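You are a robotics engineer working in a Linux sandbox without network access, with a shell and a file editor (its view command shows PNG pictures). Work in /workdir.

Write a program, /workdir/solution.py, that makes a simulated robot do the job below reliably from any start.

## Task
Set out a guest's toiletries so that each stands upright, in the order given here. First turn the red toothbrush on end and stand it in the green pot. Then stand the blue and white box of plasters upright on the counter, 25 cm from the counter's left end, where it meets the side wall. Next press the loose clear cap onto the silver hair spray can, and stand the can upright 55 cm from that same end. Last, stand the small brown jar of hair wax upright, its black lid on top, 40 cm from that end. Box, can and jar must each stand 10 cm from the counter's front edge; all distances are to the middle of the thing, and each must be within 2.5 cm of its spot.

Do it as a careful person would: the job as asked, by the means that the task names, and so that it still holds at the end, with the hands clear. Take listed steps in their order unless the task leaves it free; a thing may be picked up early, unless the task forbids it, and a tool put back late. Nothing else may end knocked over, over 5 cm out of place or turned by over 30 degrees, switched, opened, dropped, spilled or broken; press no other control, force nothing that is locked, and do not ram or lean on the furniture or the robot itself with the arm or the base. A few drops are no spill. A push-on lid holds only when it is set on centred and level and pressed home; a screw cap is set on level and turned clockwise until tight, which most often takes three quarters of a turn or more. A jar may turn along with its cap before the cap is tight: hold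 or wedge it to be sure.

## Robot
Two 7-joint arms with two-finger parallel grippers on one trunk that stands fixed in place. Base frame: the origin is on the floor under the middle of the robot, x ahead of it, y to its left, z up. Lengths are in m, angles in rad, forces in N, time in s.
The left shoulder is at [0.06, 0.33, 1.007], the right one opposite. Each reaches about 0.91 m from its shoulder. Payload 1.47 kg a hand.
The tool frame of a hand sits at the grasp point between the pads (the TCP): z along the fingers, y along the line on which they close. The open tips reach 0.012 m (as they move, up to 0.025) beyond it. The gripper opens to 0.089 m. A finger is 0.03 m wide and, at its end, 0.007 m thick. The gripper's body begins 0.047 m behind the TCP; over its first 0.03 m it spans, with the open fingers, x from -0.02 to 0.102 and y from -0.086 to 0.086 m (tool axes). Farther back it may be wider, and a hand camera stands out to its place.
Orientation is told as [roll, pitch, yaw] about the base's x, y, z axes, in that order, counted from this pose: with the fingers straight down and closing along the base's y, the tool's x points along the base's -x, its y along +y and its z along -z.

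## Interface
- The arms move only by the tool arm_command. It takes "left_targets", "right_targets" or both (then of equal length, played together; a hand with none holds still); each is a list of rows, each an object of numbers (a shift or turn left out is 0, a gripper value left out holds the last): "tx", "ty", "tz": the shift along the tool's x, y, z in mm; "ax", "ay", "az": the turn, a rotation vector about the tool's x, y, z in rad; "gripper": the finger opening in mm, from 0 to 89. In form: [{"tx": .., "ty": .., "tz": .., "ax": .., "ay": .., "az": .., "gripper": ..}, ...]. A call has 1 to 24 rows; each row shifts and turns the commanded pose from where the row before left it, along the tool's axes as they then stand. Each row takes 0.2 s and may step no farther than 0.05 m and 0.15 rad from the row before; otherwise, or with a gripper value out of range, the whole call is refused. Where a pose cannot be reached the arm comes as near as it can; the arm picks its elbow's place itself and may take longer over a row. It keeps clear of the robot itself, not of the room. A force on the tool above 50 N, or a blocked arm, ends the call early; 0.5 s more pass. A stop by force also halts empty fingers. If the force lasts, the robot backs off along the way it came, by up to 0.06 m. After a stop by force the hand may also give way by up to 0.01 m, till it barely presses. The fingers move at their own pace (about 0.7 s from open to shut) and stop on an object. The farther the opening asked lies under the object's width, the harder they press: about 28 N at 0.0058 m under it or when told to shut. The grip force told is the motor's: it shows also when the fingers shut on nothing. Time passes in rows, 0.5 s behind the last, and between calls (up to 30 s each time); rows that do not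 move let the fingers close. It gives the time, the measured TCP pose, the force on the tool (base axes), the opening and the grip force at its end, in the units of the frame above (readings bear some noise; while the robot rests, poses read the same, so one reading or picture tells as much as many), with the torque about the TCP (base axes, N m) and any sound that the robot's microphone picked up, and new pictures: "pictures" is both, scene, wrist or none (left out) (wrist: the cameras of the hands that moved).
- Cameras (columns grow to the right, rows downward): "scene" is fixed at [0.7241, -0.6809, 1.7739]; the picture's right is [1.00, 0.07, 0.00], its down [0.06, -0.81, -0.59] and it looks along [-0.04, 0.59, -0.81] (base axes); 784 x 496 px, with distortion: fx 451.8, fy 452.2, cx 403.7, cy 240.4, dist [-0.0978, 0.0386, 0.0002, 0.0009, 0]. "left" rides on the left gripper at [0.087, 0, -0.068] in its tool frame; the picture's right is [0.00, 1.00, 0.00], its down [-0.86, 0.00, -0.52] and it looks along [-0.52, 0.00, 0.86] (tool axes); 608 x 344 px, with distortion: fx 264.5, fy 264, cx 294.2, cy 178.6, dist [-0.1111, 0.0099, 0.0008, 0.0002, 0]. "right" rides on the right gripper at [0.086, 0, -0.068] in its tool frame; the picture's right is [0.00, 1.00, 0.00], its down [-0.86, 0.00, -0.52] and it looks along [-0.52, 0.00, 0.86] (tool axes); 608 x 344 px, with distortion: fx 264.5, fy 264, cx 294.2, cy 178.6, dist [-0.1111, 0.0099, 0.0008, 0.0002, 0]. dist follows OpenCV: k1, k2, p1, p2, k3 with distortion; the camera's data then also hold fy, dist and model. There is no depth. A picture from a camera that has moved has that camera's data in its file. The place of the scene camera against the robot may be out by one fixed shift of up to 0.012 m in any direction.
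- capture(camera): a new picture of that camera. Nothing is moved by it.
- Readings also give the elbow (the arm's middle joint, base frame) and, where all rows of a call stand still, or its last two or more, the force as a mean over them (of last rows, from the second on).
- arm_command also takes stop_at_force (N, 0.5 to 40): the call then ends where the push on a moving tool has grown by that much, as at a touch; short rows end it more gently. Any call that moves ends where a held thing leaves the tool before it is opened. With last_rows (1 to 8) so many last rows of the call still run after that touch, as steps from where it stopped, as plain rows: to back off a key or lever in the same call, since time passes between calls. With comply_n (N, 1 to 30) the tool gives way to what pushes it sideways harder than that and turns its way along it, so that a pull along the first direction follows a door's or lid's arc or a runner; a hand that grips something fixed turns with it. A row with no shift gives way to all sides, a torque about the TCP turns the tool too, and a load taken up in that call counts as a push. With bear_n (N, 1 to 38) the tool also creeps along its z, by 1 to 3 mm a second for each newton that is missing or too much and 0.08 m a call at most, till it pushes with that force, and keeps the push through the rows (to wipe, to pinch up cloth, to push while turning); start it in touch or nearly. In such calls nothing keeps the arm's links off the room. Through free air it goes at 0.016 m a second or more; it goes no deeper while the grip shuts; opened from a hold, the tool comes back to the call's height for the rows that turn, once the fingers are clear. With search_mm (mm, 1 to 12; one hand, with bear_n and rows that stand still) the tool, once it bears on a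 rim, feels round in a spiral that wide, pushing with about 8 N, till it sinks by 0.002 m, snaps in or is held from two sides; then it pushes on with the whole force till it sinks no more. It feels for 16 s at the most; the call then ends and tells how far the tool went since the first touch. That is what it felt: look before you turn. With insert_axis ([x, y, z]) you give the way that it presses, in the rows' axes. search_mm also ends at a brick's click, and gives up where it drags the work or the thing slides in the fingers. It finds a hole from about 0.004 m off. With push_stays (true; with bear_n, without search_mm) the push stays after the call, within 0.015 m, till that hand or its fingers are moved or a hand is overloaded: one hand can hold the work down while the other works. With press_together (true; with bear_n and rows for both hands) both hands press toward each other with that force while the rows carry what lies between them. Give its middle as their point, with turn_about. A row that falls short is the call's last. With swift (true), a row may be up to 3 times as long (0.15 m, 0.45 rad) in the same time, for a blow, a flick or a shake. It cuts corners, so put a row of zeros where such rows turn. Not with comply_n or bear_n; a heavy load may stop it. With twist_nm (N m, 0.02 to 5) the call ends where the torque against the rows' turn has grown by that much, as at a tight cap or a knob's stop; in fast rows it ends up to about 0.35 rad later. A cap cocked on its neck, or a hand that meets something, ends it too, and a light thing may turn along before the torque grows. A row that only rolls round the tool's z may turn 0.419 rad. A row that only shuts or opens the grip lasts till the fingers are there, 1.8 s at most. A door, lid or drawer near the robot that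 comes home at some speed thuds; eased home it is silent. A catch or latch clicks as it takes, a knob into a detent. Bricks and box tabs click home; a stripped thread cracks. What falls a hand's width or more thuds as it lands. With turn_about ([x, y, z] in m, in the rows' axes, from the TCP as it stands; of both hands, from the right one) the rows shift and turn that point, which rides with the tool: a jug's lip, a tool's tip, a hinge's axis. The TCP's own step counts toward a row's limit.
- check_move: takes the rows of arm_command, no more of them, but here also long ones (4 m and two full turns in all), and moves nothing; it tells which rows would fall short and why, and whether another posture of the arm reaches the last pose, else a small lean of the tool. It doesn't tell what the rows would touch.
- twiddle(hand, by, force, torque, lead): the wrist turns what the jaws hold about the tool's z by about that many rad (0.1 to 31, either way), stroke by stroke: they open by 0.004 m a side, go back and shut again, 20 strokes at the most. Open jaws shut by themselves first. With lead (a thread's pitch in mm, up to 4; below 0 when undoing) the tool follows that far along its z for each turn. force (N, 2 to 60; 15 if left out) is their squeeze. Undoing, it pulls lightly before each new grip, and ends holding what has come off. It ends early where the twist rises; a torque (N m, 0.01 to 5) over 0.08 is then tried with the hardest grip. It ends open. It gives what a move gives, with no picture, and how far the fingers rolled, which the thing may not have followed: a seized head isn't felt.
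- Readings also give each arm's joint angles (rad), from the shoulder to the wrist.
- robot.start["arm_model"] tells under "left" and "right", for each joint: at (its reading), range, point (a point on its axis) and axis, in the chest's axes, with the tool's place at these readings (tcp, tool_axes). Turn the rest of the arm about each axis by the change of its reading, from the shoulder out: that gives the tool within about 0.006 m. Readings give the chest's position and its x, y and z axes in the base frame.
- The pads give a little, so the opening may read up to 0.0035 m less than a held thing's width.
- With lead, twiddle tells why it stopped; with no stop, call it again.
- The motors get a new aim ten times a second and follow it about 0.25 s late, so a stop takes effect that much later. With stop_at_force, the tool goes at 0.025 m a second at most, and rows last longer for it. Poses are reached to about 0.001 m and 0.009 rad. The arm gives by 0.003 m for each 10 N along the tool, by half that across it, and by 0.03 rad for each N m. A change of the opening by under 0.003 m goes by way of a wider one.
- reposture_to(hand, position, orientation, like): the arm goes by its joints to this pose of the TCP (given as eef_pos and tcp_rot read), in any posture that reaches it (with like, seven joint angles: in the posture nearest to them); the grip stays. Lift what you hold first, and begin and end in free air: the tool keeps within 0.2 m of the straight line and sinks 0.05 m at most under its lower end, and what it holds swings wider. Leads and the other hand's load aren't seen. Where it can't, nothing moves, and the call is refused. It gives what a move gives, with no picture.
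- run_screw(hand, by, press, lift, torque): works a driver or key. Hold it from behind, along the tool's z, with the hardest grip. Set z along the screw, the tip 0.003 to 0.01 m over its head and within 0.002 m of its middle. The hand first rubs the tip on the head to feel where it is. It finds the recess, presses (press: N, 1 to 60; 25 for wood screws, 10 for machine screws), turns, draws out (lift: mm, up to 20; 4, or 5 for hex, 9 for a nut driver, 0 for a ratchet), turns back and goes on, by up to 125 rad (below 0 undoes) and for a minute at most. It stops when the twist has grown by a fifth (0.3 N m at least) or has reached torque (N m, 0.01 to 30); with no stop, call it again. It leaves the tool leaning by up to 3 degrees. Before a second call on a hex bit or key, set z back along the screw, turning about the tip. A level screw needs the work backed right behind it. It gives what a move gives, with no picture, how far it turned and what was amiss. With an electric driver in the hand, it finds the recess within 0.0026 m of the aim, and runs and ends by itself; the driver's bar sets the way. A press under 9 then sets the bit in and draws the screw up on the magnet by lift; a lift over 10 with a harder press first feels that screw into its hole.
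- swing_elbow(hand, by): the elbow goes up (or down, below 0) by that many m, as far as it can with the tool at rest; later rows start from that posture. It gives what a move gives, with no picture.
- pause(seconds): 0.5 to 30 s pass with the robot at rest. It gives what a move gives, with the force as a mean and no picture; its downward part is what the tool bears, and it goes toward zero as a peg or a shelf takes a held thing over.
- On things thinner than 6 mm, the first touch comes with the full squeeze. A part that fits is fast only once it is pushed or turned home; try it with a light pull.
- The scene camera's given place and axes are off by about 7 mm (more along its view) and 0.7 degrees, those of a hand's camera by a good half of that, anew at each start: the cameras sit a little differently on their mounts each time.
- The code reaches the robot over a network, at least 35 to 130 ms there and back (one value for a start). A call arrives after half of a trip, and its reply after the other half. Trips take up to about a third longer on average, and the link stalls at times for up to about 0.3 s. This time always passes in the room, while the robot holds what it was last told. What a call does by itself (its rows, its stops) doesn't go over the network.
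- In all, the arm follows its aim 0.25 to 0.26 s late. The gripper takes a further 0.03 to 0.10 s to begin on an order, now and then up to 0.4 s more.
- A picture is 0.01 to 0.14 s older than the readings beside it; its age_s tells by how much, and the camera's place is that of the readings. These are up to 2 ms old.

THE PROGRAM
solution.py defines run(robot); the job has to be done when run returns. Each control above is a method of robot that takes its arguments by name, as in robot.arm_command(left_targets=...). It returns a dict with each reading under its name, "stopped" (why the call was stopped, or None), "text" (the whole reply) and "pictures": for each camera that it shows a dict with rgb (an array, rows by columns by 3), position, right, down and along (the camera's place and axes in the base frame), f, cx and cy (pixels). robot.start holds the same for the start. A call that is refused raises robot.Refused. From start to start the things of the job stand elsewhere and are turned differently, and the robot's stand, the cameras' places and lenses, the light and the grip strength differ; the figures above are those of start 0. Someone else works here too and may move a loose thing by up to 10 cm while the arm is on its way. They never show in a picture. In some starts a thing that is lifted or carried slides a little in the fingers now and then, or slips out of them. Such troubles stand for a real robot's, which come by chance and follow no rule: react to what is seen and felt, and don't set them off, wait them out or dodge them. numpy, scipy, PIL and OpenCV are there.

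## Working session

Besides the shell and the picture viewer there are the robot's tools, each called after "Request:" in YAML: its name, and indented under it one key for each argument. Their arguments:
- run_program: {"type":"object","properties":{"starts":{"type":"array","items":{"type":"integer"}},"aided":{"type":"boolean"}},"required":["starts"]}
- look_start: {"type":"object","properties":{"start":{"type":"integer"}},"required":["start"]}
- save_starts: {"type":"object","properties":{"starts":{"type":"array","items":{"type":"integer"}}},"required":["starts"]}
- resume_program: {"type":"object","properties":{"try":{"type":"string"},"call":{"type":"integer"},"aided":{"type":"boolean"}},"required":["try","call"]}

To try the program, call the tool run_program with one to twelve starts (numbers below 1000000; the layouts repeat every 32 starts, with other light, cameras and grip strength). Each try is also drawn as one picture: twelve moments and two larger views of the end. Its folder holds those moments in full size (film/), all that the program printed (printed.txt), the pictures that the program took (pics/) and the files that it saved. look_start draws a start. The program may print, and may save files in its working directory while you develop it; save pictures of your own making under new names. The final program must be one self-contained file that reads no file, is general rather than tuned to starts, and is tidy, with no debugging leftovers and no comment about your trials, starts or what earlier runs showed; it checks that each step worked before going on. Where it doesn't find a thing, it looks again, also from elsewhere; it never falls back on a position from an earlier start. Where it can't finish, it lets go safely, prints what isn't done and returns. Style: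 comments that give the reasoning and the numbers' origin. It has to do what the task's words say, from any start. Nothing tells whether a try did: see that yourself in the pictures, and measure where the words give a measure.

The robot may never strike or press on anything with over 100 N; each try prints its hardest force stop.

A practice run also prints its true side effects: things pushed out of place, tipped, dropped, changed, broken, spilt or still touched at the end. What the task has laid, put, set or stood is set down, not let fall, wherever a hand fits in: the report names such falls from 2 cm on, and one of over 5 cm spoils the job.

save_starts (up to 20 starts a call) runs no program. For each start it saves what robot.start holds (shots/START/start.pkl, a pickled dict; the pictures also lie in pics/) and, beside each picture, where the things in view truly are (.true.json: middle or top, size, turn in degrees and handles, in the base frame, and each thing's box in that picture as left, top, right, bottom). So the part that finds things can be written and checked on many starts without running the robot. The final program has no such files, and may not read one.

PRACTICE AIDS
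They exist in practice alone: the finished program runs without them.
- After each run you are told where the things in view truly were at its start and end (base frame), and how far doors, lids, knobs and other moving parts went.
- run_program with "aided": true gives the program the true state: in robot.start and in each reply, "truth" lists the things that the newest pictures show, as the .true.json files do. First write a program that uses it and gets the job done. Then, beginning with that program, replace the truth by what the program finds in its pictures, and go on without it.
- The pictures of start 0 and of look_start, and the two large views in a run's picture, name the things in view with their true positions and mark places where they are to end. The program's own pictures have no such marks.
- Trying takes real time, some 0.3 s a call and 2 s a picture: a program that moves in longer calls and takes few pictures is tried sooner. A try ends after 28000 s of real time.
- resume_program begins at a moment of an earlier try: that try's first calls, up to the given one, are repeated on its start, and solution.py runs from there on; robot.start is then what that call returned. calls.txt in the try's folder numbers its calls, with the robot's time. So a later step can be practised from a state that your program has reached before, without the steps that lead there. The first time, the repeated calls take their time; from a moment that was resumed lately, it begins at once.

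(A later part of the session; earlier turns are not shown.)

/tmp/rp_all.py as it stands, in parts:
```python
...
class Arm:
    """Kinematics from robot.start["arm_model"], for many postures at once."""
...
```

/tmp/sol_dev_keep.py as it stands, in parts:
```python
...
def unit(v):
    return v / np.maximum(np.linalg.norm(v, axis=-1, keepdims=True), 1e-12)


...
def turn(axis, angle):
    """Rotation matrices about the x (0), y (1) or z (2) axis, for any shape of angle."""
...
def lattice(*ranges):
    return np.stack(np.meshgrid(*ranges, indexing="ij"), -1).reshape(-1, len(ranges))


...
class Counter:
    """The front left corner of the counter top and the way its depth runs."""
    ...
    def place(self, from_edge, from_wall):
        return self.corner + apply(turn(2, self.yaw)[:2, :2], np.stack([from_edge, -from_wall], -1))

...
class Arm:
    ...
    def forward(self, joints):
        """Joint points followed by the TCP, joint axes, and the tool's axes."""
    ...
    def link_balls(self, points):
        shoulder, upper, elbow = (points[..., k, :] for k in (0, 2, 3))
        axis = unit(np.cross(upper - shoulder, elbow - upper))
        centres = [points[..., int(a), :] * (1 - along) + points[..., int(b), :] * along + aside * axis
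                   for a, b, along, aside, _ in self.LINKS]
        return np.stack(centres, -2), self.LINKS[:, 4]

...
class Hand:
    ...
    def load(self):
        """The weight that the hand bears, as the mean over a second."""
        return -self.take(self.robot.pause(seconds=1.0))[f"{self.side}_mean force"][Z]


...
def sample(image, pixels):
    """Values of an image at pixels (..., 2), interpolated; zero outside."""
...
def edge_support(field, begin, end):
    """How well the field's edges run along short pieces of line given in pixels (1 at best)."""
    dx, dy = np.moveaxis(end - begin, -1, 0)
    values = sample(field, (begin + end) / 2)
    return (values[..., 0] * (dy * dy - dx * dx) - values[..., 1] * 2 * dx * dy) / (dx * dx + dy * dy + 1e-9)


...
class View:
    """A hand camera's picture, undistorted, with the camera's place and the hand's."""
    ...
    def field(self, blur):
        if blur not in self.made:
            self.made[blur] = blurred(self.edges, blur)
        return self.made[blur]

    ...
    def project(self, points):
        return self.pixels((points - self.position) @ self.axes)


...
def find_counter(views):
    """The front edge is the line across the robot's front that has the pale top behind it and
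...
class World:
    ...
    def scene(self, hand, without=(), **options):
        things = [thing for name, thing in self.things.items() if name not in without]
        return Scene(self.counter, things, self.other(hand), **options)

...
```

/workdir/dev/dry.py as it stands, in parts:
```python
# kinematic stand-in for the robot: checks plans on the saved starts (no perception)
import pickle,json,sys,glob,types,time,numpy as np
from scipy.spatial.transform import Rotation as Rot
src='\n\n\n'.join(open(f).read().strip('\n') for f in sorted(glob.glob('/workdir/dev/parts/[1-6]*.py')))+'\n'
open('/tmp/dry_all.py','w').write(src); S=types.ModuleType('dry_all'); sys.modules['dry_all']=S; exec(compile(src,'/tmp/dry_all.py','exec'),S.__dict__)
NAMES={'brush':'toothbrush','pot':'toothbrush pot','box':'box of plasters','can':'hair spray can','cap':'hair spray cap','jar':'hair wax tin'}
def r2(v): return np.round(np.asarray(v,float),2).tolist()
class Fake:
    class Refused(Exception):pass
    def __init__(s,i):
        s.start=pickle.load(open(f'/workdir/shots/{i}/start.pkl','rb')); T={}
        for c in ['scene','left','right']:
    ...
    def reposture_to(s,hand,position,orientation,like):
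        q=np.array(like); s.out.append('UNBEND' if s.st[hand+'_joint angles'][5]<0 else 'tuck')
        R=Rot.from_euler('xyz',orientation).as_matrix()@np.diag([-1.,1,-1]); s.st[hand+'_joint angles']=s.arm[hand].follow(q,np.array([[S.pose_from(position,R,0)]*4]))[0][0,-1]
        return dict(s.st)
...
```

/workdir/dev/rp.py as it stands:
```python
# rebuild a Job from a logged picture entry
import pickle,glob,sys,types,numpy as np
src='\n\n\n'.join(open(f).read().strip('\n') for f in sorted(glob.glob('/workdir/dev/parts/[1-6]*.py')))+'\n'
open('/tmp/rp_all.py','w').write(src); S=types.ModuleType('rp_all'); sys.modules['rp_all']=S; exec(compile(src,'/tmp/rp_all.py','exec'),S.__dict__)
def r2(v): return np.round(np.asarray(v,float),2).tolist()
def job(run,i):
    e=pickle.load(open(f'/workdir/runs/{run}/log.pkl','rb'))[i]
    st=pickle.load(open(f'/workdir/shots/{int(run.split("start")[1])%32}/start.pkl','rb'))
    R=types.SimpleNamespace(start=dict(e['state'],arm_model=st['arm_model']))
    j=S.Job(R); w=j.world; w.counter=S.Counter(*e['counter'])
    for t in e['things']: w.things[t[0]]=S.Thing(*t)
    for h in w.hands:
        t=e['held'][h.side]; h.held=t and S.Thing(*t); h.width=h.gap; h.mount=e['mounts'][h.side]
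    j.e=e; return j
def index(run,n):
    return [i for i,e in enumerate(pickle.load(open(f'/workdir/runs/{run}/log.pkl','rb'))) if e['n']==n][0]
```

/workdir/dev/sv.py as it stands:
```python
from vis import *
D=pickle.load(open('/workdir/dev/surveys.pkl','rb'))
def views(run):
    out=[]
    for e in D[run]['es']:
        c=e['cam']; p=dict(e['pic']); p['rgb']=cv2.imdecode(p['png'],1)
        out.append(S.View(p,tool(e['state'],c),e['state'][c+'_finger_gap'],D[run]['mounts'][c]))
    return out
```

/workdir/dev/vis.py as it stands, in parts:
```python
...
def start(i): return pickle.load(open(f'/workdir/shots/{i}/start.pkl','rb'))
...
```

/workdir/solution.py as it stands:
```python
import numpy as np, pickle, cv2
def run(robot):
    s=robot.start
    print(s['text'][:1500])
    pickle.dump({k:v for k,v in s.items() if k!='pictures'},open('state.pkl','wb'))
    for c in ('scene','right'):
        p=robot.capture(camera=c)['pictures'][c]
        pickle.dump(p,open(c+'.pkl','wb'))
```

Request:
resume_program:
  try: "033_start123"
  call: 43
  aided: true

```text
start 123: the program ran to its end; ended at 99 s after 2 calls; force stops 0; side effects: none; picture: runs/034_start123/film.png
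truly, at the start (base frame, m): toothbrush middle [0.465, -0.421, 0.824], turned 63.0 degrees; box of plasters middle [0.551, 0.385, 0.868], turned -40.0 degrees; short counter top [0.765, 0.17, 0.816], turned -90.0 degrees; hair spray can middle [0.404, -0.105, 0.91], turned -34.0 degrees; hair wax tin middle [0.58, 0.08, 0.85], turned -90.0 degrees; spray button middle [0.404, -0.105, 1.013], slid to -0.0 (shut 0.0, open 0.003); wax tin lid middle [0.58, 0.08, 0.88], turned -90.0 degrees; hair spray cap middle [0.58, 0.18, 0.846], turned -90.0 degrees; toothbrush pot middle [0.453, -0.233, 0.866], turned -125.0 degrees
truly, at the end (base frame, m): toothbrush middle [0.46, -0.208, 0.916], turned 77.0 degrees; box of plasters middle [0.551, 0.385, 0.868], turned -40.0 degrees; short counter top [0.765, 0.17, 0.816], turned -90.0 degrees; hair spray can middle [0.404, -0.105, 0.91], turned -34.0 degrees; hair wax tin middle [0.58, 0.08, 0.85], turned -90.0 degrees; spray button middle [0.404, -0.105, 1.013], slid to -0.0 (shut 0.0, open 0.003); toothbrush pot middle [0.453, -0.233, 0.866], turned -125.0 degrees; hair spray cap middle [0.58, 0.18, 0.846], turned -90.0 degrees; wax tin lid middle [0.58, 0.08, 0.88], turned -90.0 degrees
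truly, parts that move: spray button slides from 0 (shut) to 3 (open) mm: -0 at the start, -0 to -0 on the way, -0 at the end; left cupboard door turns from 0 (shut) to 95 (open) degrees: 0 at the start, 0 to 0 on the way, 0 at the end; top towel drawer slides from 0 (shut) to 400 (open) mm: 0 at the start, 0 to 0 on the way, 0 at the end
t: 98.9
left_eef_pos: [0.3691, 0.285, 1.1987]
left_tcp_rot: [-0.012, -0.456, -1.586]
left_force: [0.9, -0.9, 0.0]
left_wrist_torque: [-0.01, -0.01, 0.0]
left_finger_gap: 0.0562
left_finger_force: 0.2
left_joint angles: [-0.061, -0.457, -0.11, 1.864, 0.41, 1.806, 1.478]
left_elbow: [-0.0246, 0.3322, 1.2914]
right_eef_pos: [0.3536, -0.4174, 1.2051]
right_tcp_rot: [0.001, -0.433, 1.257]
right_force: [0.2, 0.0, -0.5]
right_wrist_torque: [0.03, -0.01, 0.0]
right_finger_gap: 0.0346
right_finger_force: 0.1
right_joint angles: [-0.56, -0.436, -0.058, 1.817, 0.407, 1.871, 1.374]
right_elbow: [-0.0075, -0.2905, 1.2934]
left joints allow a turn about the tool's z of: [6.283, -1.745]
the left forearm leant on something, up to 66 N
chest position: [-0.0002, 0.0001, 1.0071]
chest axes: [[1.0, 0.0, 0.0], [0.0, 1.0, 0.0], [0.0, 0.0, 1.0]]
stops so far: 1
stopped in row 4 (left hand): the arm was blocked; the commanded pose is now the measured one
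```

```bash
cd /workdir/dev; export OMP_NUM_THREADS=1 OPENBLAS_NUM_THREADS=1; ls ../runs/034_start123 ../runs/034_start123/pics; cat > t123b.py <<'E'
from rp import *
import cv2
j=job('033_start123',index('033_start123',40)); w=j.world; h=w.hands[0]
q=np.array([-0.061, -0.457, -0.11, 1.864, 0.41, 1.806, 1.478])
P,A,R=h.arm.forward(q[None])
print(np.round(P[0],3)); print(np.round(A[0],3))
p=pickle.load(open('../runs/034_start123/right.pkl','rb'))
cv2.imwrite('/tmp/v.png',cv2.resize(p['rgb'][...,::-1],None,fx=1.5,fy=1.5))
E
python3 t123b.py
```

```text
../runs/034_start123:
calls.txt
film
film.png
pics
printed.txt
right.pkl
scene.pkl
solution.py
state.pkl

../runs/034_start123/pics:
058_scene.json
058_scene.png
059_right.json
059_right.png
[[ 0.06   0.33   1.007]
 [ 0.06   0.33   1.007]
 [-0.069  0.322  1.27 ]
 [-0.023  0.331  1.293]
 [ 0.298  0.389  1.424]
 [ 0.298  0.389  1.424]
 [ 0.372  0.351  1.334]
 [ 0.369  0.285  1.199]]
[[ 0.     0.    -1.   ]
 [-0.061  0.998  0.   ]
 [ 0.441  0.027 -0.897]
 [-0.159  0.986 -0.048]
 [-0.973 -0.165 -0.161]
 [-0.079  0.896 -0.437]
 [ 0.017  0.44   0.898]]
```

View /workdir/runs/034_start123/film.png

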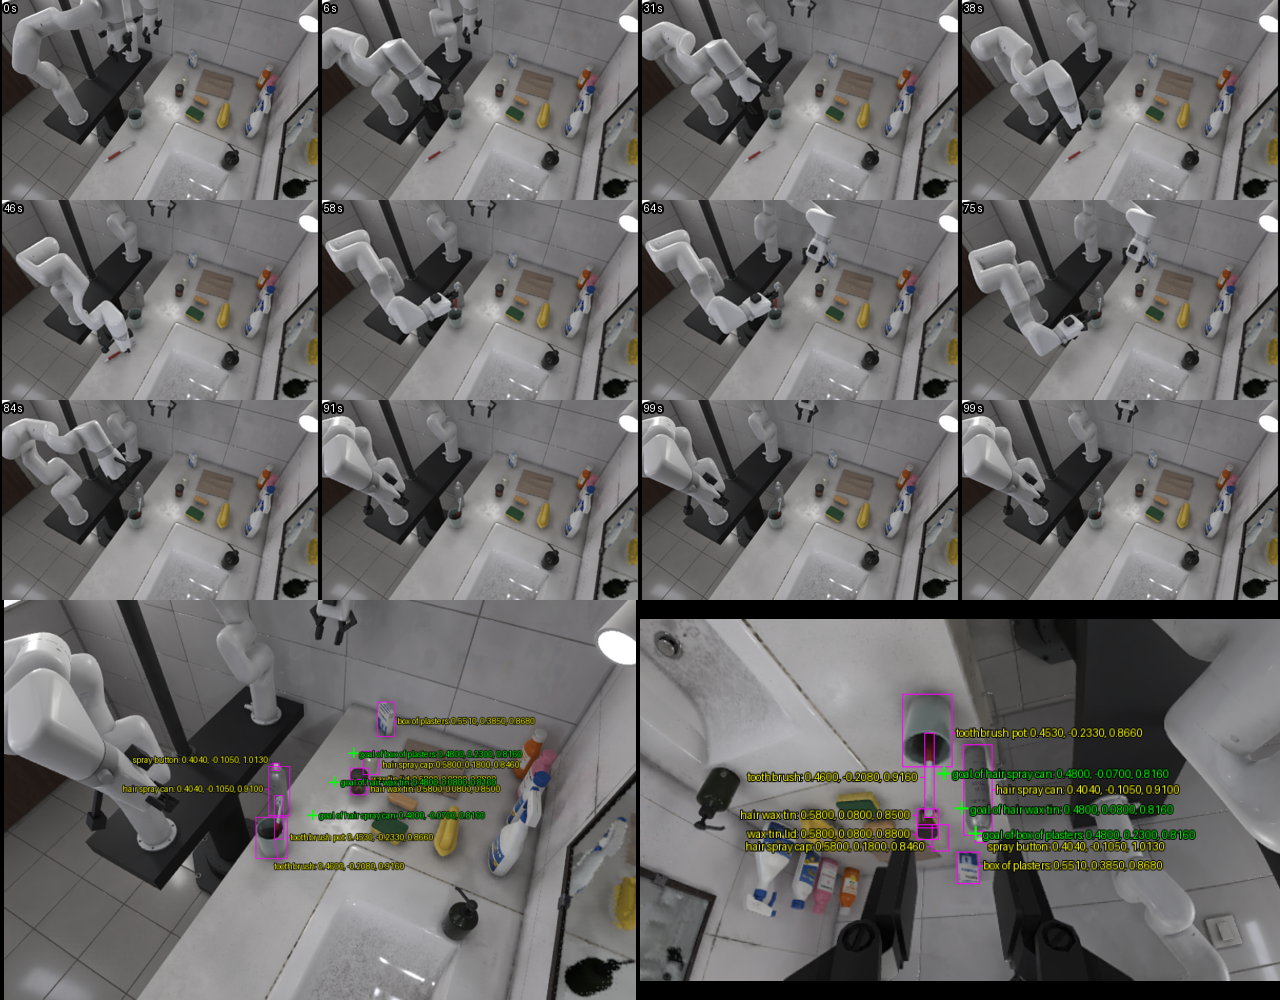

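```bash
cd /workdir/dev; export OMP_NUM_THREADS=1 OPENBLAS_NUM_THREADS=1; sed -n 1,80p parts/40_view.py; cat > ovl.py <<'E'
from rp import *
import cv2
def proj(p,pts):
    d=np.asarray(pts)-p['position']; x=d@p['right']/(d@p['along']); y=d@p['down']/(d@p['along'])
    k1,k2=p['dist'][:2]; r=x*x+y*y; s=1+k1*r+k2*r*r
    return np.stack([p['cx']+p['f']*x*s,p['cy']+p.get('fy',p['f'])*y*s],-1)
def draw(p,st,model,side,scale=2):
    im=cv2.resize(p['rgb'][...,::-1],None,fx=scale,fy=scale)
    arm=S.Arm(model[side],st['chest position'],st['chest axes'])
    P,A,_=arm.forward(np.array([st[side+'_joint angles']]))
    c,r=arm.link_balls(P[0])
    for ci,ri in zip(c,r):
        v=S.unit(ci-p['position']); a=S.unit(np.cross(v,[0,0,1.])); b=np.cross(v,a); t=np.linspace(0,6.3,60)[:,None]
        cv2.polylines(im,[np.int32(proj(p,ci+ri*(np.cos(t)*a+np.sin(t)*b))*scale)],0,(0,0,255),1)
    for k in (3,5):
        for s in np.arange(-.12,.121,.02):
            cv2.circle(im,tuple(np.int32(proj(p,P[0,k]+s*A[0,k])*scale).tolist()),3 if abs(s)>1e-6 else 5,(0,255,0) if s>0 else (255,0,0),-1)
    return im
if __name__=='__main__':
    st=pickle.load(open('../runs/034_start123/state.pkl','rb')); p=pickle.load(open('../runs/034_start123/scene.pkl','rb'))
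    s0=pickle.load(open('../shots/27/start.pkl','rb'))
    im=draw(p,st,s0['arm_model'],'right')[:700,:600]
    s1=pickle.load(open('../shots/0/start.pkl','rb'))
    im2=draw(s1['pictures']['scene'],s1,s1['arm_model'],'right')[:700,:900]
    cv2.imwrite('/tmp/v.png',np.hstack([im,im2]))
E
python3 ovl.py
```

```text
# ---------------------------------------------------------------------------
# Pictures: edges and colours, and each camera's true place on its hand
# ---------------------------------------------------------------------------

CANVAS = (760, 420)     # holds a hand camera's picture once its distortion is taken out
EDGE_FLOOR = 10.0       # an edge counts half where its slope, squared, is so many times the grain's


def blurred(image, sigma):
    return cv2.GaussianBlur(image, (0, 0), sigma)


def edge_field(level, tints):
    """Per pixel, the direction of the edge there as (cos, sin) of twice its normal's angle.
    The length is near 1 on the ridge of any edge well above the grain, faint or strong, so
    the clear cap counts as much as the black lid. Soft shadows are filtered out."""
    # Tints are grainier than the level of brightness and get more blur.
    sharp = np.dstack([blurred(level, 1.0) - blurred(level, 3.5), blurred(tints, 1.6) - blurred(tints, 6.0)])
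    gx, gy = cv2.Sobel(sharp, -1, 1, 0), cv2.Sobel(sharp, -1, 0, 1)
    grain = np.median(np.hypot(gx[90:-130:3, 150:-150:3], gy[90:-130:3, 150:-150:3]), axis=(0, 1)) + 1e-4
    gx, gy = gx / grain, gy / grain
    xx, yy, xy = (blurred(cv2.transform(product_, np.ones((1, 3))), 0.7) for product_ in (gx * gx, gy * gy, gx * gy))
    return np.dstack([xx - yy, 2 * xy]) / (cv2.dilate(xx + yy, np.ones((9, 9))) + EDGE_FLOOR)[..., None]


def sample(image, pixels):
    """Values of an image at pixels (..., 2), interpolated; zero outside."""
    flat = np.clip(pixels, -9, 9999).astype(np.float32).reshape(-1, 2)
    rows = np.zeros((len(flat) // 1024 + 1, 1024, 2), np.float32)     # remap takes only so many columns
    rows.reshape(-1, 2)[:len(flat)] = flat
    values = cv2.remap(image, rows, None, cv2.INTER_LINEAR)
    return values.reshape((-1,) + image.shape[2:])[:len(flat)].reshape(pixels.shape[:-1] + image.shape[2:])


def edge_support(field, begin, end):
    """How well the field's edges run along short pieces of line given in pixels (1 at best)."""
    dx, dy = np.moveaxis(end - begin, -1, 0)
    values = sample(field, (begin + end) / 2)
    return (values[..., 0] * (dy * dy - dx * dx) - values[..., 1] * 2 * dx * dy) / (dx * dx + dy * dy + 1e-9)


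def climb(score, start, steps, rounds):
    """Maximise a score of many parameter sets at once, by a pattern search that halves its steps."""
    pattern = np.array(list(product((0, -1, 1), repeat=len(steps)))) * steps
    best = np.array(start, float)
    for _ in range(rounds):
        for _ in range(6):
            choice = np.argmax(score(best + pattern))
            best = best + pattern[choice]
            if choice == 0:
                break
        pattern = pattern / 2
    return best


class View:
    """A hand camera's picture, undistorted, with the camera's place and the hand's."""

    def __init__(self, picture, tool, gap, mount=None):
        self.tool, self.gap, self.focal = tool, gap, float(picture["f"])
        self.position, self.axes = picture["position"], np.array([picture[k] for k in ("right", "down", "along")]).T
        if mount is not None:
            self.position, self.axes = self.remounted(mount)
        lens = np.array([[picture["f"], 0, picture["cx"]], [0, picture["fy"], picture["cy"]], [0, 0, 1]])
        ideal = np.array([[self.focal, 0, CANVAS[0] / 2], [0, self.focal, CANVAS[1] / 2], [0, 0, 1]])
        u, v = cv2.initUndistortRectifyMap(lens, np.array(picture["dist"]), None, ideal, CANVAS, cv2.CV_32FC1)
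        height, width = picture["rgb"].shape[:2]
        inside = (u > 2) & (u < width - 3) & (v > 2) & (v < height - 3)
        rgb = cv2.remap(picture["rgb"].astype(np.float32), u, v, cv2.INTER_CUBIC, borderMode=cv2.BORDER_REFLECT)
        # The counter is the largest pale surface in view: its colour is taken as grey of level 1.
        pixels = rgb[inside][::7]
        pale = pixels[pixels.sum(1) > np.percentile(pixels.sum(1), 45)]
        self.rgb = np.maximum(rgb, 0) / np.median(pale, axis=0)
        red, green, blue = np.moveaxis(self.rgb, -1, 0)
        self.level = (red + green + blue) / 3
        tints = np.dstack([red - green, (red + green) / 2 - blue])
        self.edges = edge_field(self.level, tints) * inside[..., None]
        level = blurred(self.level, 1.0)[..., None]
        self.colours = np.dstack([level, blurred(tints, 1.0) / (level + 0.05)])
        self.shown = inside.astype(np.float32)
```

View /tmp/v.png

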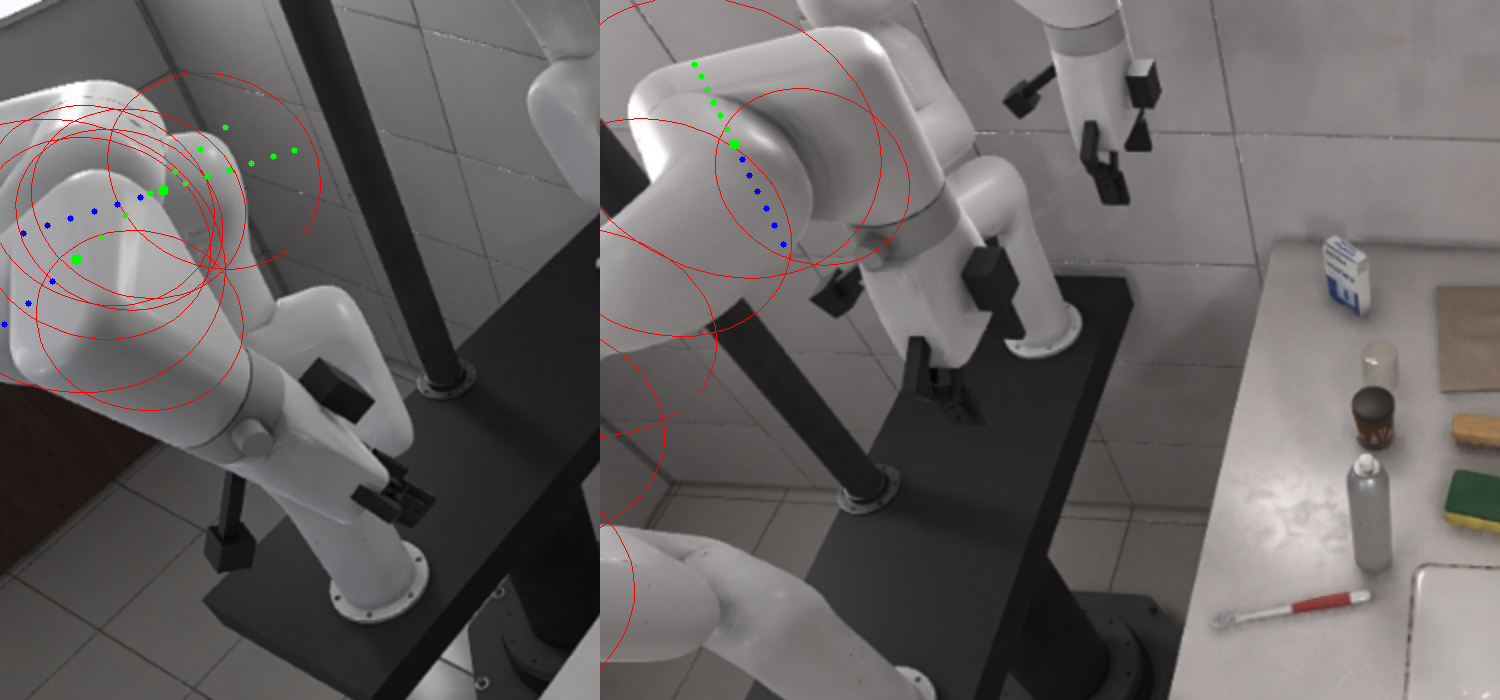

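```bash
cd /workdir/dev; python3 - <<'E'
import glob,re,numpy as np
rows=[]
for f in sorted(glob.glob('../runs/0[12]*/log.txt')+glob.glob('../runs/03*/log.txt')):
    l=[x for x in open(f) if ' counter [' in x and 'true [' in x]
    if len(l)<2: continue
    n=[float(v) for v in re.findall(r'-?\d+\.\d+',l[1].split('counter')[1])]
    rows.append((f.split('/')[2],n[0]-n[4],n[1]-n[5],n[2],n[3],n[5]))
a=np.array([r[1:] for r in rows]); print(len(a)); print('mean',a.mean(0).round(4),'sd',a.std(0).round(4),'min',a.min(0),'max',a.max(0))
print(sorted(set(a[:,4])))
for r in rows:
    if abs(r[3])>.009 or abs(r[2])>4: print(r[0],np.round(r[1:],3))
E
grep -n "def find_counter" -A48 parts/41_shapes.py parts/40_view.py | cut -d- -f3- | cut -c1-130; grep -h "short counter" -r ../runs/*/printed.txt | head -2; python3 - <<'E'
import json,glob
for n in range(32):
    for f in glob.glob(f'/workdir/shots/{n}/**/*scene.true.json',recursive=True)[:1]:
        d=json.load(open(f)); d=d if isinstance(d,list) else d.get('things',d)
        print(n,[(t['top'],t.get('yaw')) for t in d if t['name']=='short counter'],end='; ')
E
```

```text
87
mean [-1.15170e+00  1.59660e+00 -1.40000e-03  2.74900e-01  5.25977e+02] sd [1.75859e+01 1.81390e+00 3.40000e-03 5.30000e-02 4.02709e+01] min [-1.633e+02 -4.000e+00 -2.100e-02  1.200e-01  4.800e+02] max [7.4e+00 5.0e+00 4.0e-03 3.6e-01 5.8e+02]
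[np.float64(480.0), np.float64(530.0), np.float64(580.0)]
014_start50 [ 1.8e+00  5.0e+00 -3.0e-03  3.0e-01  5.8e+02]
016_start7 [ 3.4e+00  5.0e+00 -6.0e-03  2.7e-01  4.8e+02]
033_start123 [ 7.4e+00  4.9e+00 -2.1e-02  2.5e-01  4.8e+02]
parts/41_shapes.py:246:def find_counter(views):
    """The front edge is the line across the robot's front that has the pale top behind it and
    the darker floor or cupboard before it. The side wall's foot runs square to it from its end."""
    def along(measure, starts, directions, lengths):
        """The mean of a measure over what the pictures show of lines at the counter's height."""
        points = starts[:, None] + directions[:, None] * lengths[:, None]
        points = np.dstack([points, np.full(points.shape[:2], COUNTER_Z)])
        total, seen = 0, 0
        for view in views:
            values, shown = measure(view, points)
            total, seen = total + (shown * values).sum(1), seen + shown.sum(1)
        return total / (seen + len(lengths))

    def edges(view, points):
        pixels = view.project(points)
        return (edge_support(view.field(1.5), pixels[:, :-1], pixels[:, 1:]),
                sample(view.shown, (pixels[:, 1:] + pixels[:, :-1]) / 2))

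    def contrast(view, points):
        """The top has a level of about 1; all that lies before it is darker by 0.3 or more."""
        pixels = np.array([view.project(points + [x, 0, 0]) for x in (0.02, -0.015, -0.04)])
        behind, *before = sample(view.level, pixels)
        return (np.clip((behind - 0.6) / 0.25, 0, 1) * np.clip((behind - np.maximum(*before)) / 0.25, 0, 1),
                sample(view.shown, pixels).prod(0))

    def fronts(trials):
        return trials[:, :1] * [1, 0], turn(2, trials[:, 1])[:, :2, 1], np.linspace(-0.3, 0.4, 60)

    trials = lattice(np.arange(0.2, 0.6, 0.003), np.arange(-0.15, 0.151, 0.01))
    rough = trials[np.argmax(along(edges, *fronts(trials)) * along(contrast, *fronts(trials)))]
    ahead, yaw = climb(lambda trials: along(edges, *fronts(trials)), rough, [0.001, 0.004], 3)
    inward, leftward = turn(2, yaw)[:2, :2].T
    corners = [ahead, 0] + np.arange(0.25, 0.8, 0.001)[:, None] * leftward
    # The foremost 0.27 m of the top are bare of the sink, the cloth and other straight things.
    wall = along(edges, corners, inward[None], np.linspace(0.01, 0.27, 30))
    # The joints of the wall's tiles run the same way, but the front edge does not end at them.
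    before, beyond = (along(contrast, corners, leftward[None], np.linspace(0, reach, 20)) for reach in (-0.2, 0.2))
    wall *= np.clip((before - beyond) / 0.3, 0, 1)
    return Counter(corners[np.argmax(wall)], yaw), wall.max()
0 [([0.815, 0.17, 0.816], -90.0)]; 1 [([0.765, 0.17, 0.816], -90.0)]; 2 [([0.765, 0.22, 0.816], -90.0)]; 3 [([0.765, 0.22, 0.816], -90.0)]; 4 [([0.765, 0.27, 0.816], -90.0)]; 5 [([0.765, 0.27, 0.816], -90.0)]; 6 [([0.715, 0.27, 0.816], -90.0)]; 7 [([0.815, 0.17, 0.816], -90.0)]; 8 [([0.765, 0.17, 0.816], -90.0)]; 9 [([0.815, 0.17, 0.816], -90.0)]; 10 [([0.765, 0.27, 0.816], -90.0)]; 11 [([0.765, 0.27, 0.816], -90.0)]; 12 [([0.815, 0.27, 0.816], -90.0)]; 13 [([0.765, 0.22, 0.816], -90.0)]; 14 [([0.715, 0.22, 0.816], -90.0)]; 15 [([0.765, 0.22, 0.816], -90.0)]; 16 [([0.715, 0.22, 0.816], -90.0)]; 17 [([0.765, 0.22, 0.816], -90.0)]; 18 [([0.815, 0.27, 0.816], -90.0)]; 19 [([0.765, 0.27, 0.816], -90.0)]; 20 [([0.765, 0.22, 0.816], -90.0)]; 21 [([0.765, 0.27, 0.816], -90.0)]; 22 [([0.715, 0.22, 0.816], -90.0)]; 23 [([0.665, 0.22, 0.816], -90.0)]; 24 [([0.765, 0.22, 0.816], -90.0)]; 25 [([0.715, 0.22, 0.816], -90.0)]; 26 [([0.715, 0.17, 0.816], -90.0)]; 27 [([0.765, 0.17, 0.816], -90.0)]; 28 [([0.815, 0.17, 0.816], -90.0)]; 29 [([0.765, 0.22, 0.816], -90.0)]; 30 [([0.715, 0.22, 0.816], -90.0)]; 31 [([0.765, 0.27, 0.816], -90.0)]; 
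```

```bash
cd /workdir/dev; export OMP_NUM_THREADS=1 OPENBLAS_NUM_THREADS=1; grep -H "counter \[2[01]" ../runs/0*/log.txt | head; ls *.py; cat > tc.py <<'E'
from rp import *
import cv2
def views(run,k=5):
    L=pickle.load(open(f'/workdir/runs/{run}/log.pkl','rb'))
    # entries: start pictures (2), then survey views
    last=[e for e in L if 'mounts' in e and all(m is not None for m in e['mounts'].values())][0]
    out=[]
    for e in L[:k]:
        p=dict(e['pic']); p['rgb']=cv2.imdecode(p.pop('png'),1); c=e['cam']; st=e['state']
        ax=S.Rotation.from_euler('xyz',st[c+'_tcp_rot']).as_matrix()@np.diag([-1.,1,-1])
        out.append(S.View(p,(np.array(st[c+'_eef_pos']),ax),st[c+'_finger_gap'],last['mounts'][c]))
    return out,L
if __name__=='__main__':
    V,L=views(sys.argv[1]); c,s=S.find_counter(V); print(c,s)
    t=L[-1]['truth']['short counter']['top']; T=S.Counter(np.array([t[0]-.385,t[1]+.31]),0.)
    ims=[]
    for v in V:
        im=np.uint8(np.clip(v.rgb[...,::-1]*190,0,255)).copy()
        for cc,col in((c,(0,0,255)),(T,(0,255,0))):
            pts=cc.place(np.zeros(30),np.linspace(0,1,30))
            for u in v.project(np.c_[pts,np.full(30,.816)]): cv2.circle(im,tuple(np.int32(np.clip(u,-999,2000)).tolist()),1,col,-1)
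        ims.append(im)
    ims.append(0*im)
    cv2.imwrite('/tmp/v.png',np.vstack([np.hstack(ims[i:i+2]) for i in (0,2,4)]))
E
python3 tc.py 033_start123
```

```text
../runs/016_start8/log.txt:[  8   17.6]    counter [216.7, 481.0] -0.001 0.12 true [380.0, 480.0]
chan.py
data.py
dry.py
dry_move.py
ed.py
geo.py
hook_arm.py
hook_drop.py
kin_test.py
lib0.py
lib1.py
lib2.py
lv.py
mkset.py
mont.py
old_job_aided.py
ovl.py
rp.py
spy.py
summ.py
sv.py
t1.py
t123.py
t123b.py
t16.py
t_arm.py
t_askew.py
t_b.py
t_bias.py
t_c2.py
t_cal.py
t_col.py
t_counter.py
t_counter0.py
t_find.py
t_hand.py
t_joint.py
t_lie.py
t_lie2.py
t_lie3.py
t_prof.py
t_rival.py
t_show.py
t_way.py
vis.py
Counter(corner=array([0.38743425, 0.48489306]), yaw=np.float64(-0.02099999999999988)) 0.24893450057572533
```

View /tmp/v.png

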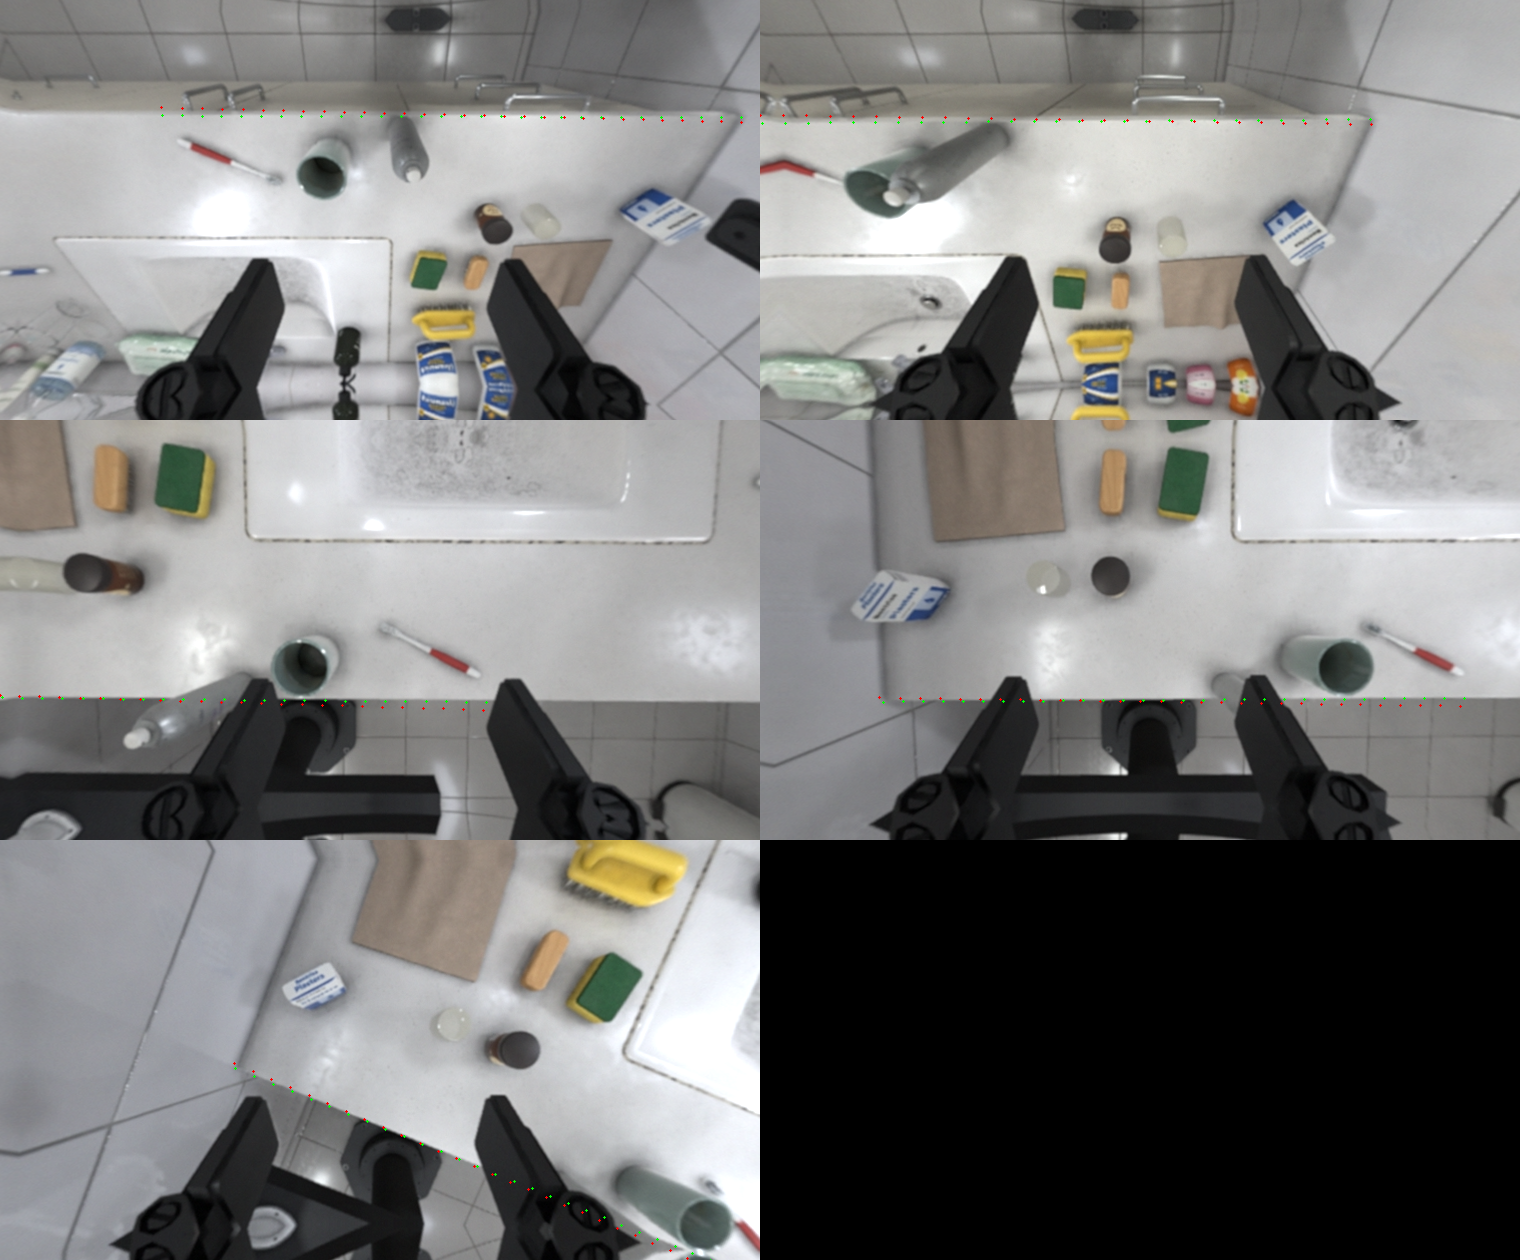

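```bash
cd /workdir/dev; export OMP_NUM_THREADS=1 OPENBLAS_NUM_THREADS=1; cat > tc2.py <<'E'
from tc import *
V,L=views('033_start123')
def along(views,starts,directions,lengths):
    points = starts[:, None] + directions[:, None] * lengths[:, None]
    points = np.dstack([points, np.full(points.shape[:2], .816)])
    total, seen = 0, 0
    for view in views:
        pixels = view.project(points)
        values, shown = (S.edge_support(view.field(1.5), pixels[:, :-1], pixels[:, 1:]),S.sample(view.shown, (pixels[:, 1:] + pixels[:, :-1]) / 2))
        total, seen = total + (shown * values).sum(1), seen + shown.sum(1)
    return total / (seen + len(lengths))
xs=np.arange(.368,.392,.002); ys=np.arange(-.03,.031,.01)
tr=S.lattice(xs,ys)
np.set_printoptions(linewidth=200)
for vs in [V]+[[v] for v in V]:
    print(np.round(vs[0].position,2))
    print(np.round(along(vs,tr[:,:1]*[1,0],S.turn(2,tr[:,1])[:,:2,1],np.linspace(-.3,.4,60)).reshape(len(xs),-1).T,2)[::1 if len(vs)>1 else 3])
print(xs)
E
python3 tc2.py; cat t_counter.py
```

```text
[ 0.28 -0.14  1.29]
[[0.14 0.16 0.18 0.21 0.23 0.23 0.2  0.17 0.13 0.1  0.08 0.07 0.06]
 [0.11 0.15 0.18 0.22 0.24 0.25 0.23 0.19 0.15 0.12 0.1  0.08 0.06]
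 [0.11 0.14 0.18 0.21 0.22 0.23 0.24 0.24 0.2  0.14 0.1  0.07 0.06]
 [0.11 0.15 0.18 0.18 0.19 0.2  0.23 0.26 0.24 0.18 0.11 0.07 0.06]
 [0.11 0.14 0.16 0.16 0.17 0.19 0.22 0.24 0.24 0.2  0.15 0.1  0.07]
 [0.1  0.11 0.12 0.15 0.17 0.19 0.2  0.2  0.21 0.2  0.17 0.13 0.1 ]
 [0.09 0.09 0.11 0.14 0.16 0.17 0.17 0.17 0.18 0.19 0.18 0.15 0.12]]
[ 0.28 -0.14  1.29]
[[0.13 0.13 0.15 0.16 0.16 0.14 0.11 0.08 0.06 0.04 0.03 0.02 0.02]
 [0.14 0.18 0.19 0.19 0.17 0.13 0.11 0.1  0.09 0.07 0.04 0.02 0.01]
 [0.11 0.11 0.12 0.13 0.15 0.15 0.13 0.11 0.09 0.08 0.07 0.05 0.04]]
[0.29 0.12 1.23]
[[0.12 0.13 0.13 0.14 0.16 0.15 0.12 0.09 0.07 0.04 0.02 0.01 0.01]
 [0.09 0.14 0.16 0.16 0.17 0.17 0.15 0.11 0.09 0.06 0.04 0.02 0.01]
 [0.09 0.09 0.09 0.11 0.12 0.12 0.12 0.11 0.11 0.1  0.09 0.07 0.05]]
[ 0.52 -0.34  1.26]
[[0.02 0.03 0.04 0.06 0.08 0.1  0.1  0.09 0.08 0.07 0.08 0.09 0.08]
 [0.01 0.03 0.04 0.04 0.05 0.07 0.11 0.16 0.16 0.13 0.08 0.07 0.06]
 [0.02 0.02 0.04 0.06 0.08 0.08 0.08 0.08 0.1  0.12 0.12 0.09 0.07]]
[0.52 0.04 1.27]
[[0.03 0.05 0.07 0.08 0.1  0.11 0.12 0.12 0.1  0.08 0.07 0.07 0.06]
 [0.01 0.03 0.04 0.05 0.06 0.09 0.14 0.19 0.19 0.14 0.09 0.06 0.06]
 [0.   0.02 0.04 0.05 0.06 0.07 0.09 0.11 0.12 0.12 0.11 0.09 0.08]]
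[0.52 0.27 1.26]
[[ 0.04  0.07  0.1   0.12  0.13  0.11  0.09  0.07  0.05  0.03  0.02  0.02  0.01]
 [ 0.    0.01  0.02  0.03  0.04  0.08  0.13  0.16  0.15  0.11  0.06  0.04  0.03]
 [-0.02 -0.01 -0.01  0.    0.01  0.02  0.03  0.05  0.08  0.11  0.12  0.11  0.1 ]]
[0.368 0.37  0.372 0.374 0.376 0.378 0.38  0.382 0.384 0.386 0.388 0.39  0.392]
import sys; sys.path.insert(0,'/workdir/dev')
from sv import *
import time
for run in list(D):
    V=views(run); tr=np.array(D[run]['true']); o=[]
    for vs in (V[:2],V,V[2:]):
        t=time.time(); c,s=S.find_counter(vs); o.append(f'{np.round((c.corner-tr)*1000).astype(int).tolist()!s:10} {c.yaw:+.3f} {s:.2f}')
    print(run[-11:],np.round(tr,2),' | '.join(o),f'{time.time()-t:.1f}s',flush=True)
```

```bash
cd /workdir/dev; export OMP_NUM_THREADS=1 OPENBLAS_NUM_THREADS=1; cat > tc3.py <<'E'
from tc import *
import os
runs=sorted(os.path.basename(os.path.dirname(f)) for f in glob.glob('../runs/0[123]*/log.pkl'))
runs=[r for r in runs if int(r[:3])>=14][int(sys.argv[1])::2]
for run in runs:
    try:
        L=pickle.load(open(f'/workdir/runs/{run}/log.pkl','rb'))
        if L[0]['n']!=0 or len(L)<6 or L[0]['state']['t']>0: continue
        V,L=views(run)
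    except Exception as ex: continue
    lay=int(run.split('start')[1])%32
    import json
    d=json.load(open(glob.glob(f'/workdir/shots/{lay}/**/*scene.true.json',recursive=True)[0])); d=d if isinstance(d,list) else d.get('things',d)
    t=[x for x in d if x['name']=='short counter'][0]['top']; tr=np.array([t[0]-.385,t[1]+.31]); o=[]
    for vs in (V,V[2:]):
        c,s=S.find_counter(vs); o+=[*((c.corner-tr)*1000),c.yaw*1000,s*100]
    print(run,*np.round(o,1),flush=True)
E
(python3 tc3.py 0 > /tmp/c0.txt &  python3 tc3.py 1 > /tmp/c1.txt; wait); cat /tmp/c0.txt /tmp/c1.txt | python3 -c "
import sys,numpy as np
R=[l.split() for l in sys.stdin]; a=np.array([r[1:] for r in R],float); np.set_printoptions(suppress=True,linewidth=200); print(len(a)); print(a.mean(0).round(1),a.std(0).round(1),a.min(0),a.max(0),sep='\n')
for r,x in zip(R,a):
    if np.abs(x[[0,1,4,5]]).max()>5 or np.abs(x[[2,6]]).max()>8: print(*r)"
```

```text
86
[ 0.6  1.3 -1.1 28.1  1.1  1.  -0.8 24.5]
[1.7 2.2 3.2 4.9 2.1 3.3 2.4 4.8]
[ -2.8  -7.  -21.   13.8  -3.3  -9.   -9.   10.5]
[ 7.4  5.   4.  36.1  6.8  8.   6.  32.2]
016_start12 -1.2 4.0 0.0 33.7 -1.8 -6.0 1.0 26.2
028_start100 -0.1 -7.0 1.0 29.5 -0.5 -0.0 3.0 19.0
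028_start102 2.1 -1.0 2.0 34.9 2.3 8.0 2.0 27.3
016_start13 1.5 2.0 0.0 28.5 2.8 -6.0 0.0 24.9
020_start12 -1.0 4.0 0.0 33.8 -1.8 -6.0 1.0 25.9
021_start13 1.5 2.0 0.0 28.0 2.2 -6.0 1.0 24.8
028_start107 -0.8 -7.0 1.0 28.6 0.0 -7.0 0.0 26.6
033_start115 -1.4 1.0 2.0 15.5 0.4 -9.0 1.0 12.5
033_start121 2.9 4.0 -4.0 35.6 6.8 5.0 -9.0 30.5
033_start123 7.4 4.9 -21.0 24.9 3.0 2.0 0.0 25.2
```

```bash
cd /workdir/dev; export OMP_NUM_THREADS=1 OPENBLAS_NUM_THREADS=1; cat > ovl2.py <<'E'
from ovl import *
from itertools import product
def frame(arm,q):
    P,A,_=arm.forward(np.array([q])); P,A=P[0],A[0]
    a,b=A[5],A[6]; u=P[6]-P[5]; u=S.unit(u-b*(u@b)); return P,A,a,b,u
def box(im,p,o,axs,rng,scale,col):
    for k in range(3):
        i,j=[m for m in range(3) if m!=k]
        for si,sj in product((0,1),repeat=2):
            pts=o+rng[i][si]*axs[i]+rng[j][sj]*axs[j]+np.linspace(*rng[k],8)[:,None]*axs[k]
            cv2.polylines(im,[np.int32(proj(p,pts)*scale)],0,col,1)
if __name__=='__main__':
    tiles=[]; info=[]
    for n in range(32):
        s=pickle.load(open(f'../shots/{n}/start.pkl','rb')); p=s['pictures']['scene']
        arm=S.Arm(s['arm_model']['right'],s['chest position'],s['chest axes'])
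        P,A,a,b,u=frame(arm,s['right_joint angles']); v=S.unit(P[5]-p['position']); c=proj(p,P[5]+.04*u)
        print(n,r2([v@a,v@b,v@u]),c.round())
E
python3 ovl2.py
```

```text
0 [0.9, 0.44, -0.05] [101.  60.]
1 [0.9, 0.27, 0.35] [274.  33.]
2 [0.96, 0.19, 0.21] [215.  -0.]
3 [0.99, 0.12, -0.09] [247. -22.]
4 [0.82, 0.33, 0.47] [233.  39.]
5 [0.83, 0.36, 0.42] [222.  57.]
6 [0.67, 0.41, 0.62] [272.  93.]
7 [0.98, 0.19, -0.08] [160. -45.]
8 [0.97, 0.16, 0.21] [222. -19.]
9 [0.87, 0.43, 0.24] [257. 114.]
10 [0.82, 0.48, 0.31] [220.  54.]
11 [0.68, 0.71, 0.18] [189. 117.]
12 [0.68, 0.54, 0.49] [ 83. 110.]
13 [0.92, 0.31, 0.25] [281.  27.]
14 [0.86, 0.43, 0.28] [312.  93.]
15 [0.94, 0.32, 0.12] [102. -61.]
16 [0.92, 0.37, -0.09] [225.   6.]
17 [0.83, 0.41, 0.38] [274. 100.]
18 [0.87, 0.49, 0.03] [213.  65.]
19 [0.95, 0.1, 0.28] [198. -47.]
20 [0.74, 0.66, 0.16] [206. 124.]
21 [0.86, 0.42, 0.28] [315.  85.]
22 [0.91, 0.35, 0.24] [371.  94.]
23 [0.99, 0.08, 0.15] [251. -42.]
24 [0.63, 0.35, 0.7] [301. 101.]
25 [0.86, 0.12, 0.5] [ 212. -102.]
26 [0.83, 0.45, 0.33] [206.  13.]
27 [0.82, 0.48, 0.32] [228.  89.]
28 [0.94, 0.33, 0.12] [ 66. -23.]
29 [0.8, 0.39, 0.46] [272. 113.]
30 [0.83, 0.49, 0.25] [231.  61.]
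31 [0.69, 0.45, 0.57] [297. 136.]
```

```bash
cd /workdir/dev; export OMP_NUM_THREADS=1 OPENBLAS_NUM_THREADS=1; cat > ovl3.py <<'E'
from ovl2 import *
s=pickle.load(open('../shots/4/start.pkl','rb')); p=s['pictures']['scene']
arm=S.Arm(s['arm_model']['right'],s['chest position'],s['chest axes'])
rng=np.random.default_rng(0); N=400000
q=rng.uniform([-.2,-.5,-.3,1.2,-1.5,0.2,-.1],[.6,.7,.3,2.2,1.5,2.2,.1],(N,7))
P,A,R=arm.forward(q); a,b=A[:,5],A[:,6]; u=P[:,6]-P[:,5]; u=S.unit(u-b*(u*b).sum(1,keepdims=True)); f=A[:,4]; e=A[:,3]
v=S.unit(P[:,5]-p['position']); c=proj(p,P[:,5]); ce=proj(p,P[:,3])
ok=(P[:,7,2]>1.15)&(c[:,0]>200)&(c[:,1]>110)&(P[:,7,1]<-.15)&(P[:,7,0]<.68)&(np.linalg.norm(P[:,5]-p['position'],axis=1)>.55)
dot=lambda x,y:np.abs((x*y).sum(1))
out=[]
for name,sc in (('u',dot(v,u)),('b',dot(v,b)),('a',dot(v,a)),('af',1-np.hypot(dot(v,a),dot(v,f))),('ef',1-np.hypot(dot(S.unit(P[:,3]-p['position']),e),.3*dot(v,f))-(ce[:,1]<70))):
    i=np.argmax(np.where(ok,sc,-9)); print(name,round(sc[i],3),r2(q[i]),r2(P[i,7]),c[i].round(),ce[i].round())
    out.append((q[i].round(3).tolist(),P[i,7].round(4).tolist(),S.Rotation.from_matrix(R[i]@np.diag([-1.,1,-1])).as_euler('xyz').round(4).tolist()))
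open('../solution.py','w').write(f'''import pickle
def run(robot):
    out=[]
    for q,p,o in {out}:
        try: r=robot.reposture_to(hand='right',position=p,orientation=o,like=q)
        except robot.Refused as e: print(e); continue
        r={{k:v for k,v in r.items() if k!='pictures'}}
        out.append((r,robot.capture(camera='scene')['pictures']['scene'])); print(r['right_joint angles'],r['stopped'])
    pickle.dump(out,open('out.pkl','wb'))
''')
E
python3 ovl3.py
```

```text
u 1.0 [-0.11, -0.34, -0.21, 1.89, 0.91, 0.44, -0.02] [0.59, -0.5, 1.36] [205. 172.] [-30. 204.]
b 1.0 [-0.05, -0.4, -0.23, 2.05, 0.83, 1.92, -0.02] [0.35, -0.23, 1.19] [207. 196.] [-43. 209.]
a 1.0 [-0.15, -0.11, 0.09, 1.85, -0.52, 0.86, 0.0] [0.62, -0.43, 1.17] [298. 163.] [ 26. 193.]
af 0.991 [-0.15, -0.25, 0.17, 1.95, 1.11, 0.8, -0.08] [0.61, -0.2, 1.24] [266. 146.] [ -2. 192.]
ef 0.561 [-0.18, -0.32, -0.29, 2.09, 1.23, 0.66, 0.05] [0.58, -0.51, 1.23] [210. 253.] [-28. 204.]
```

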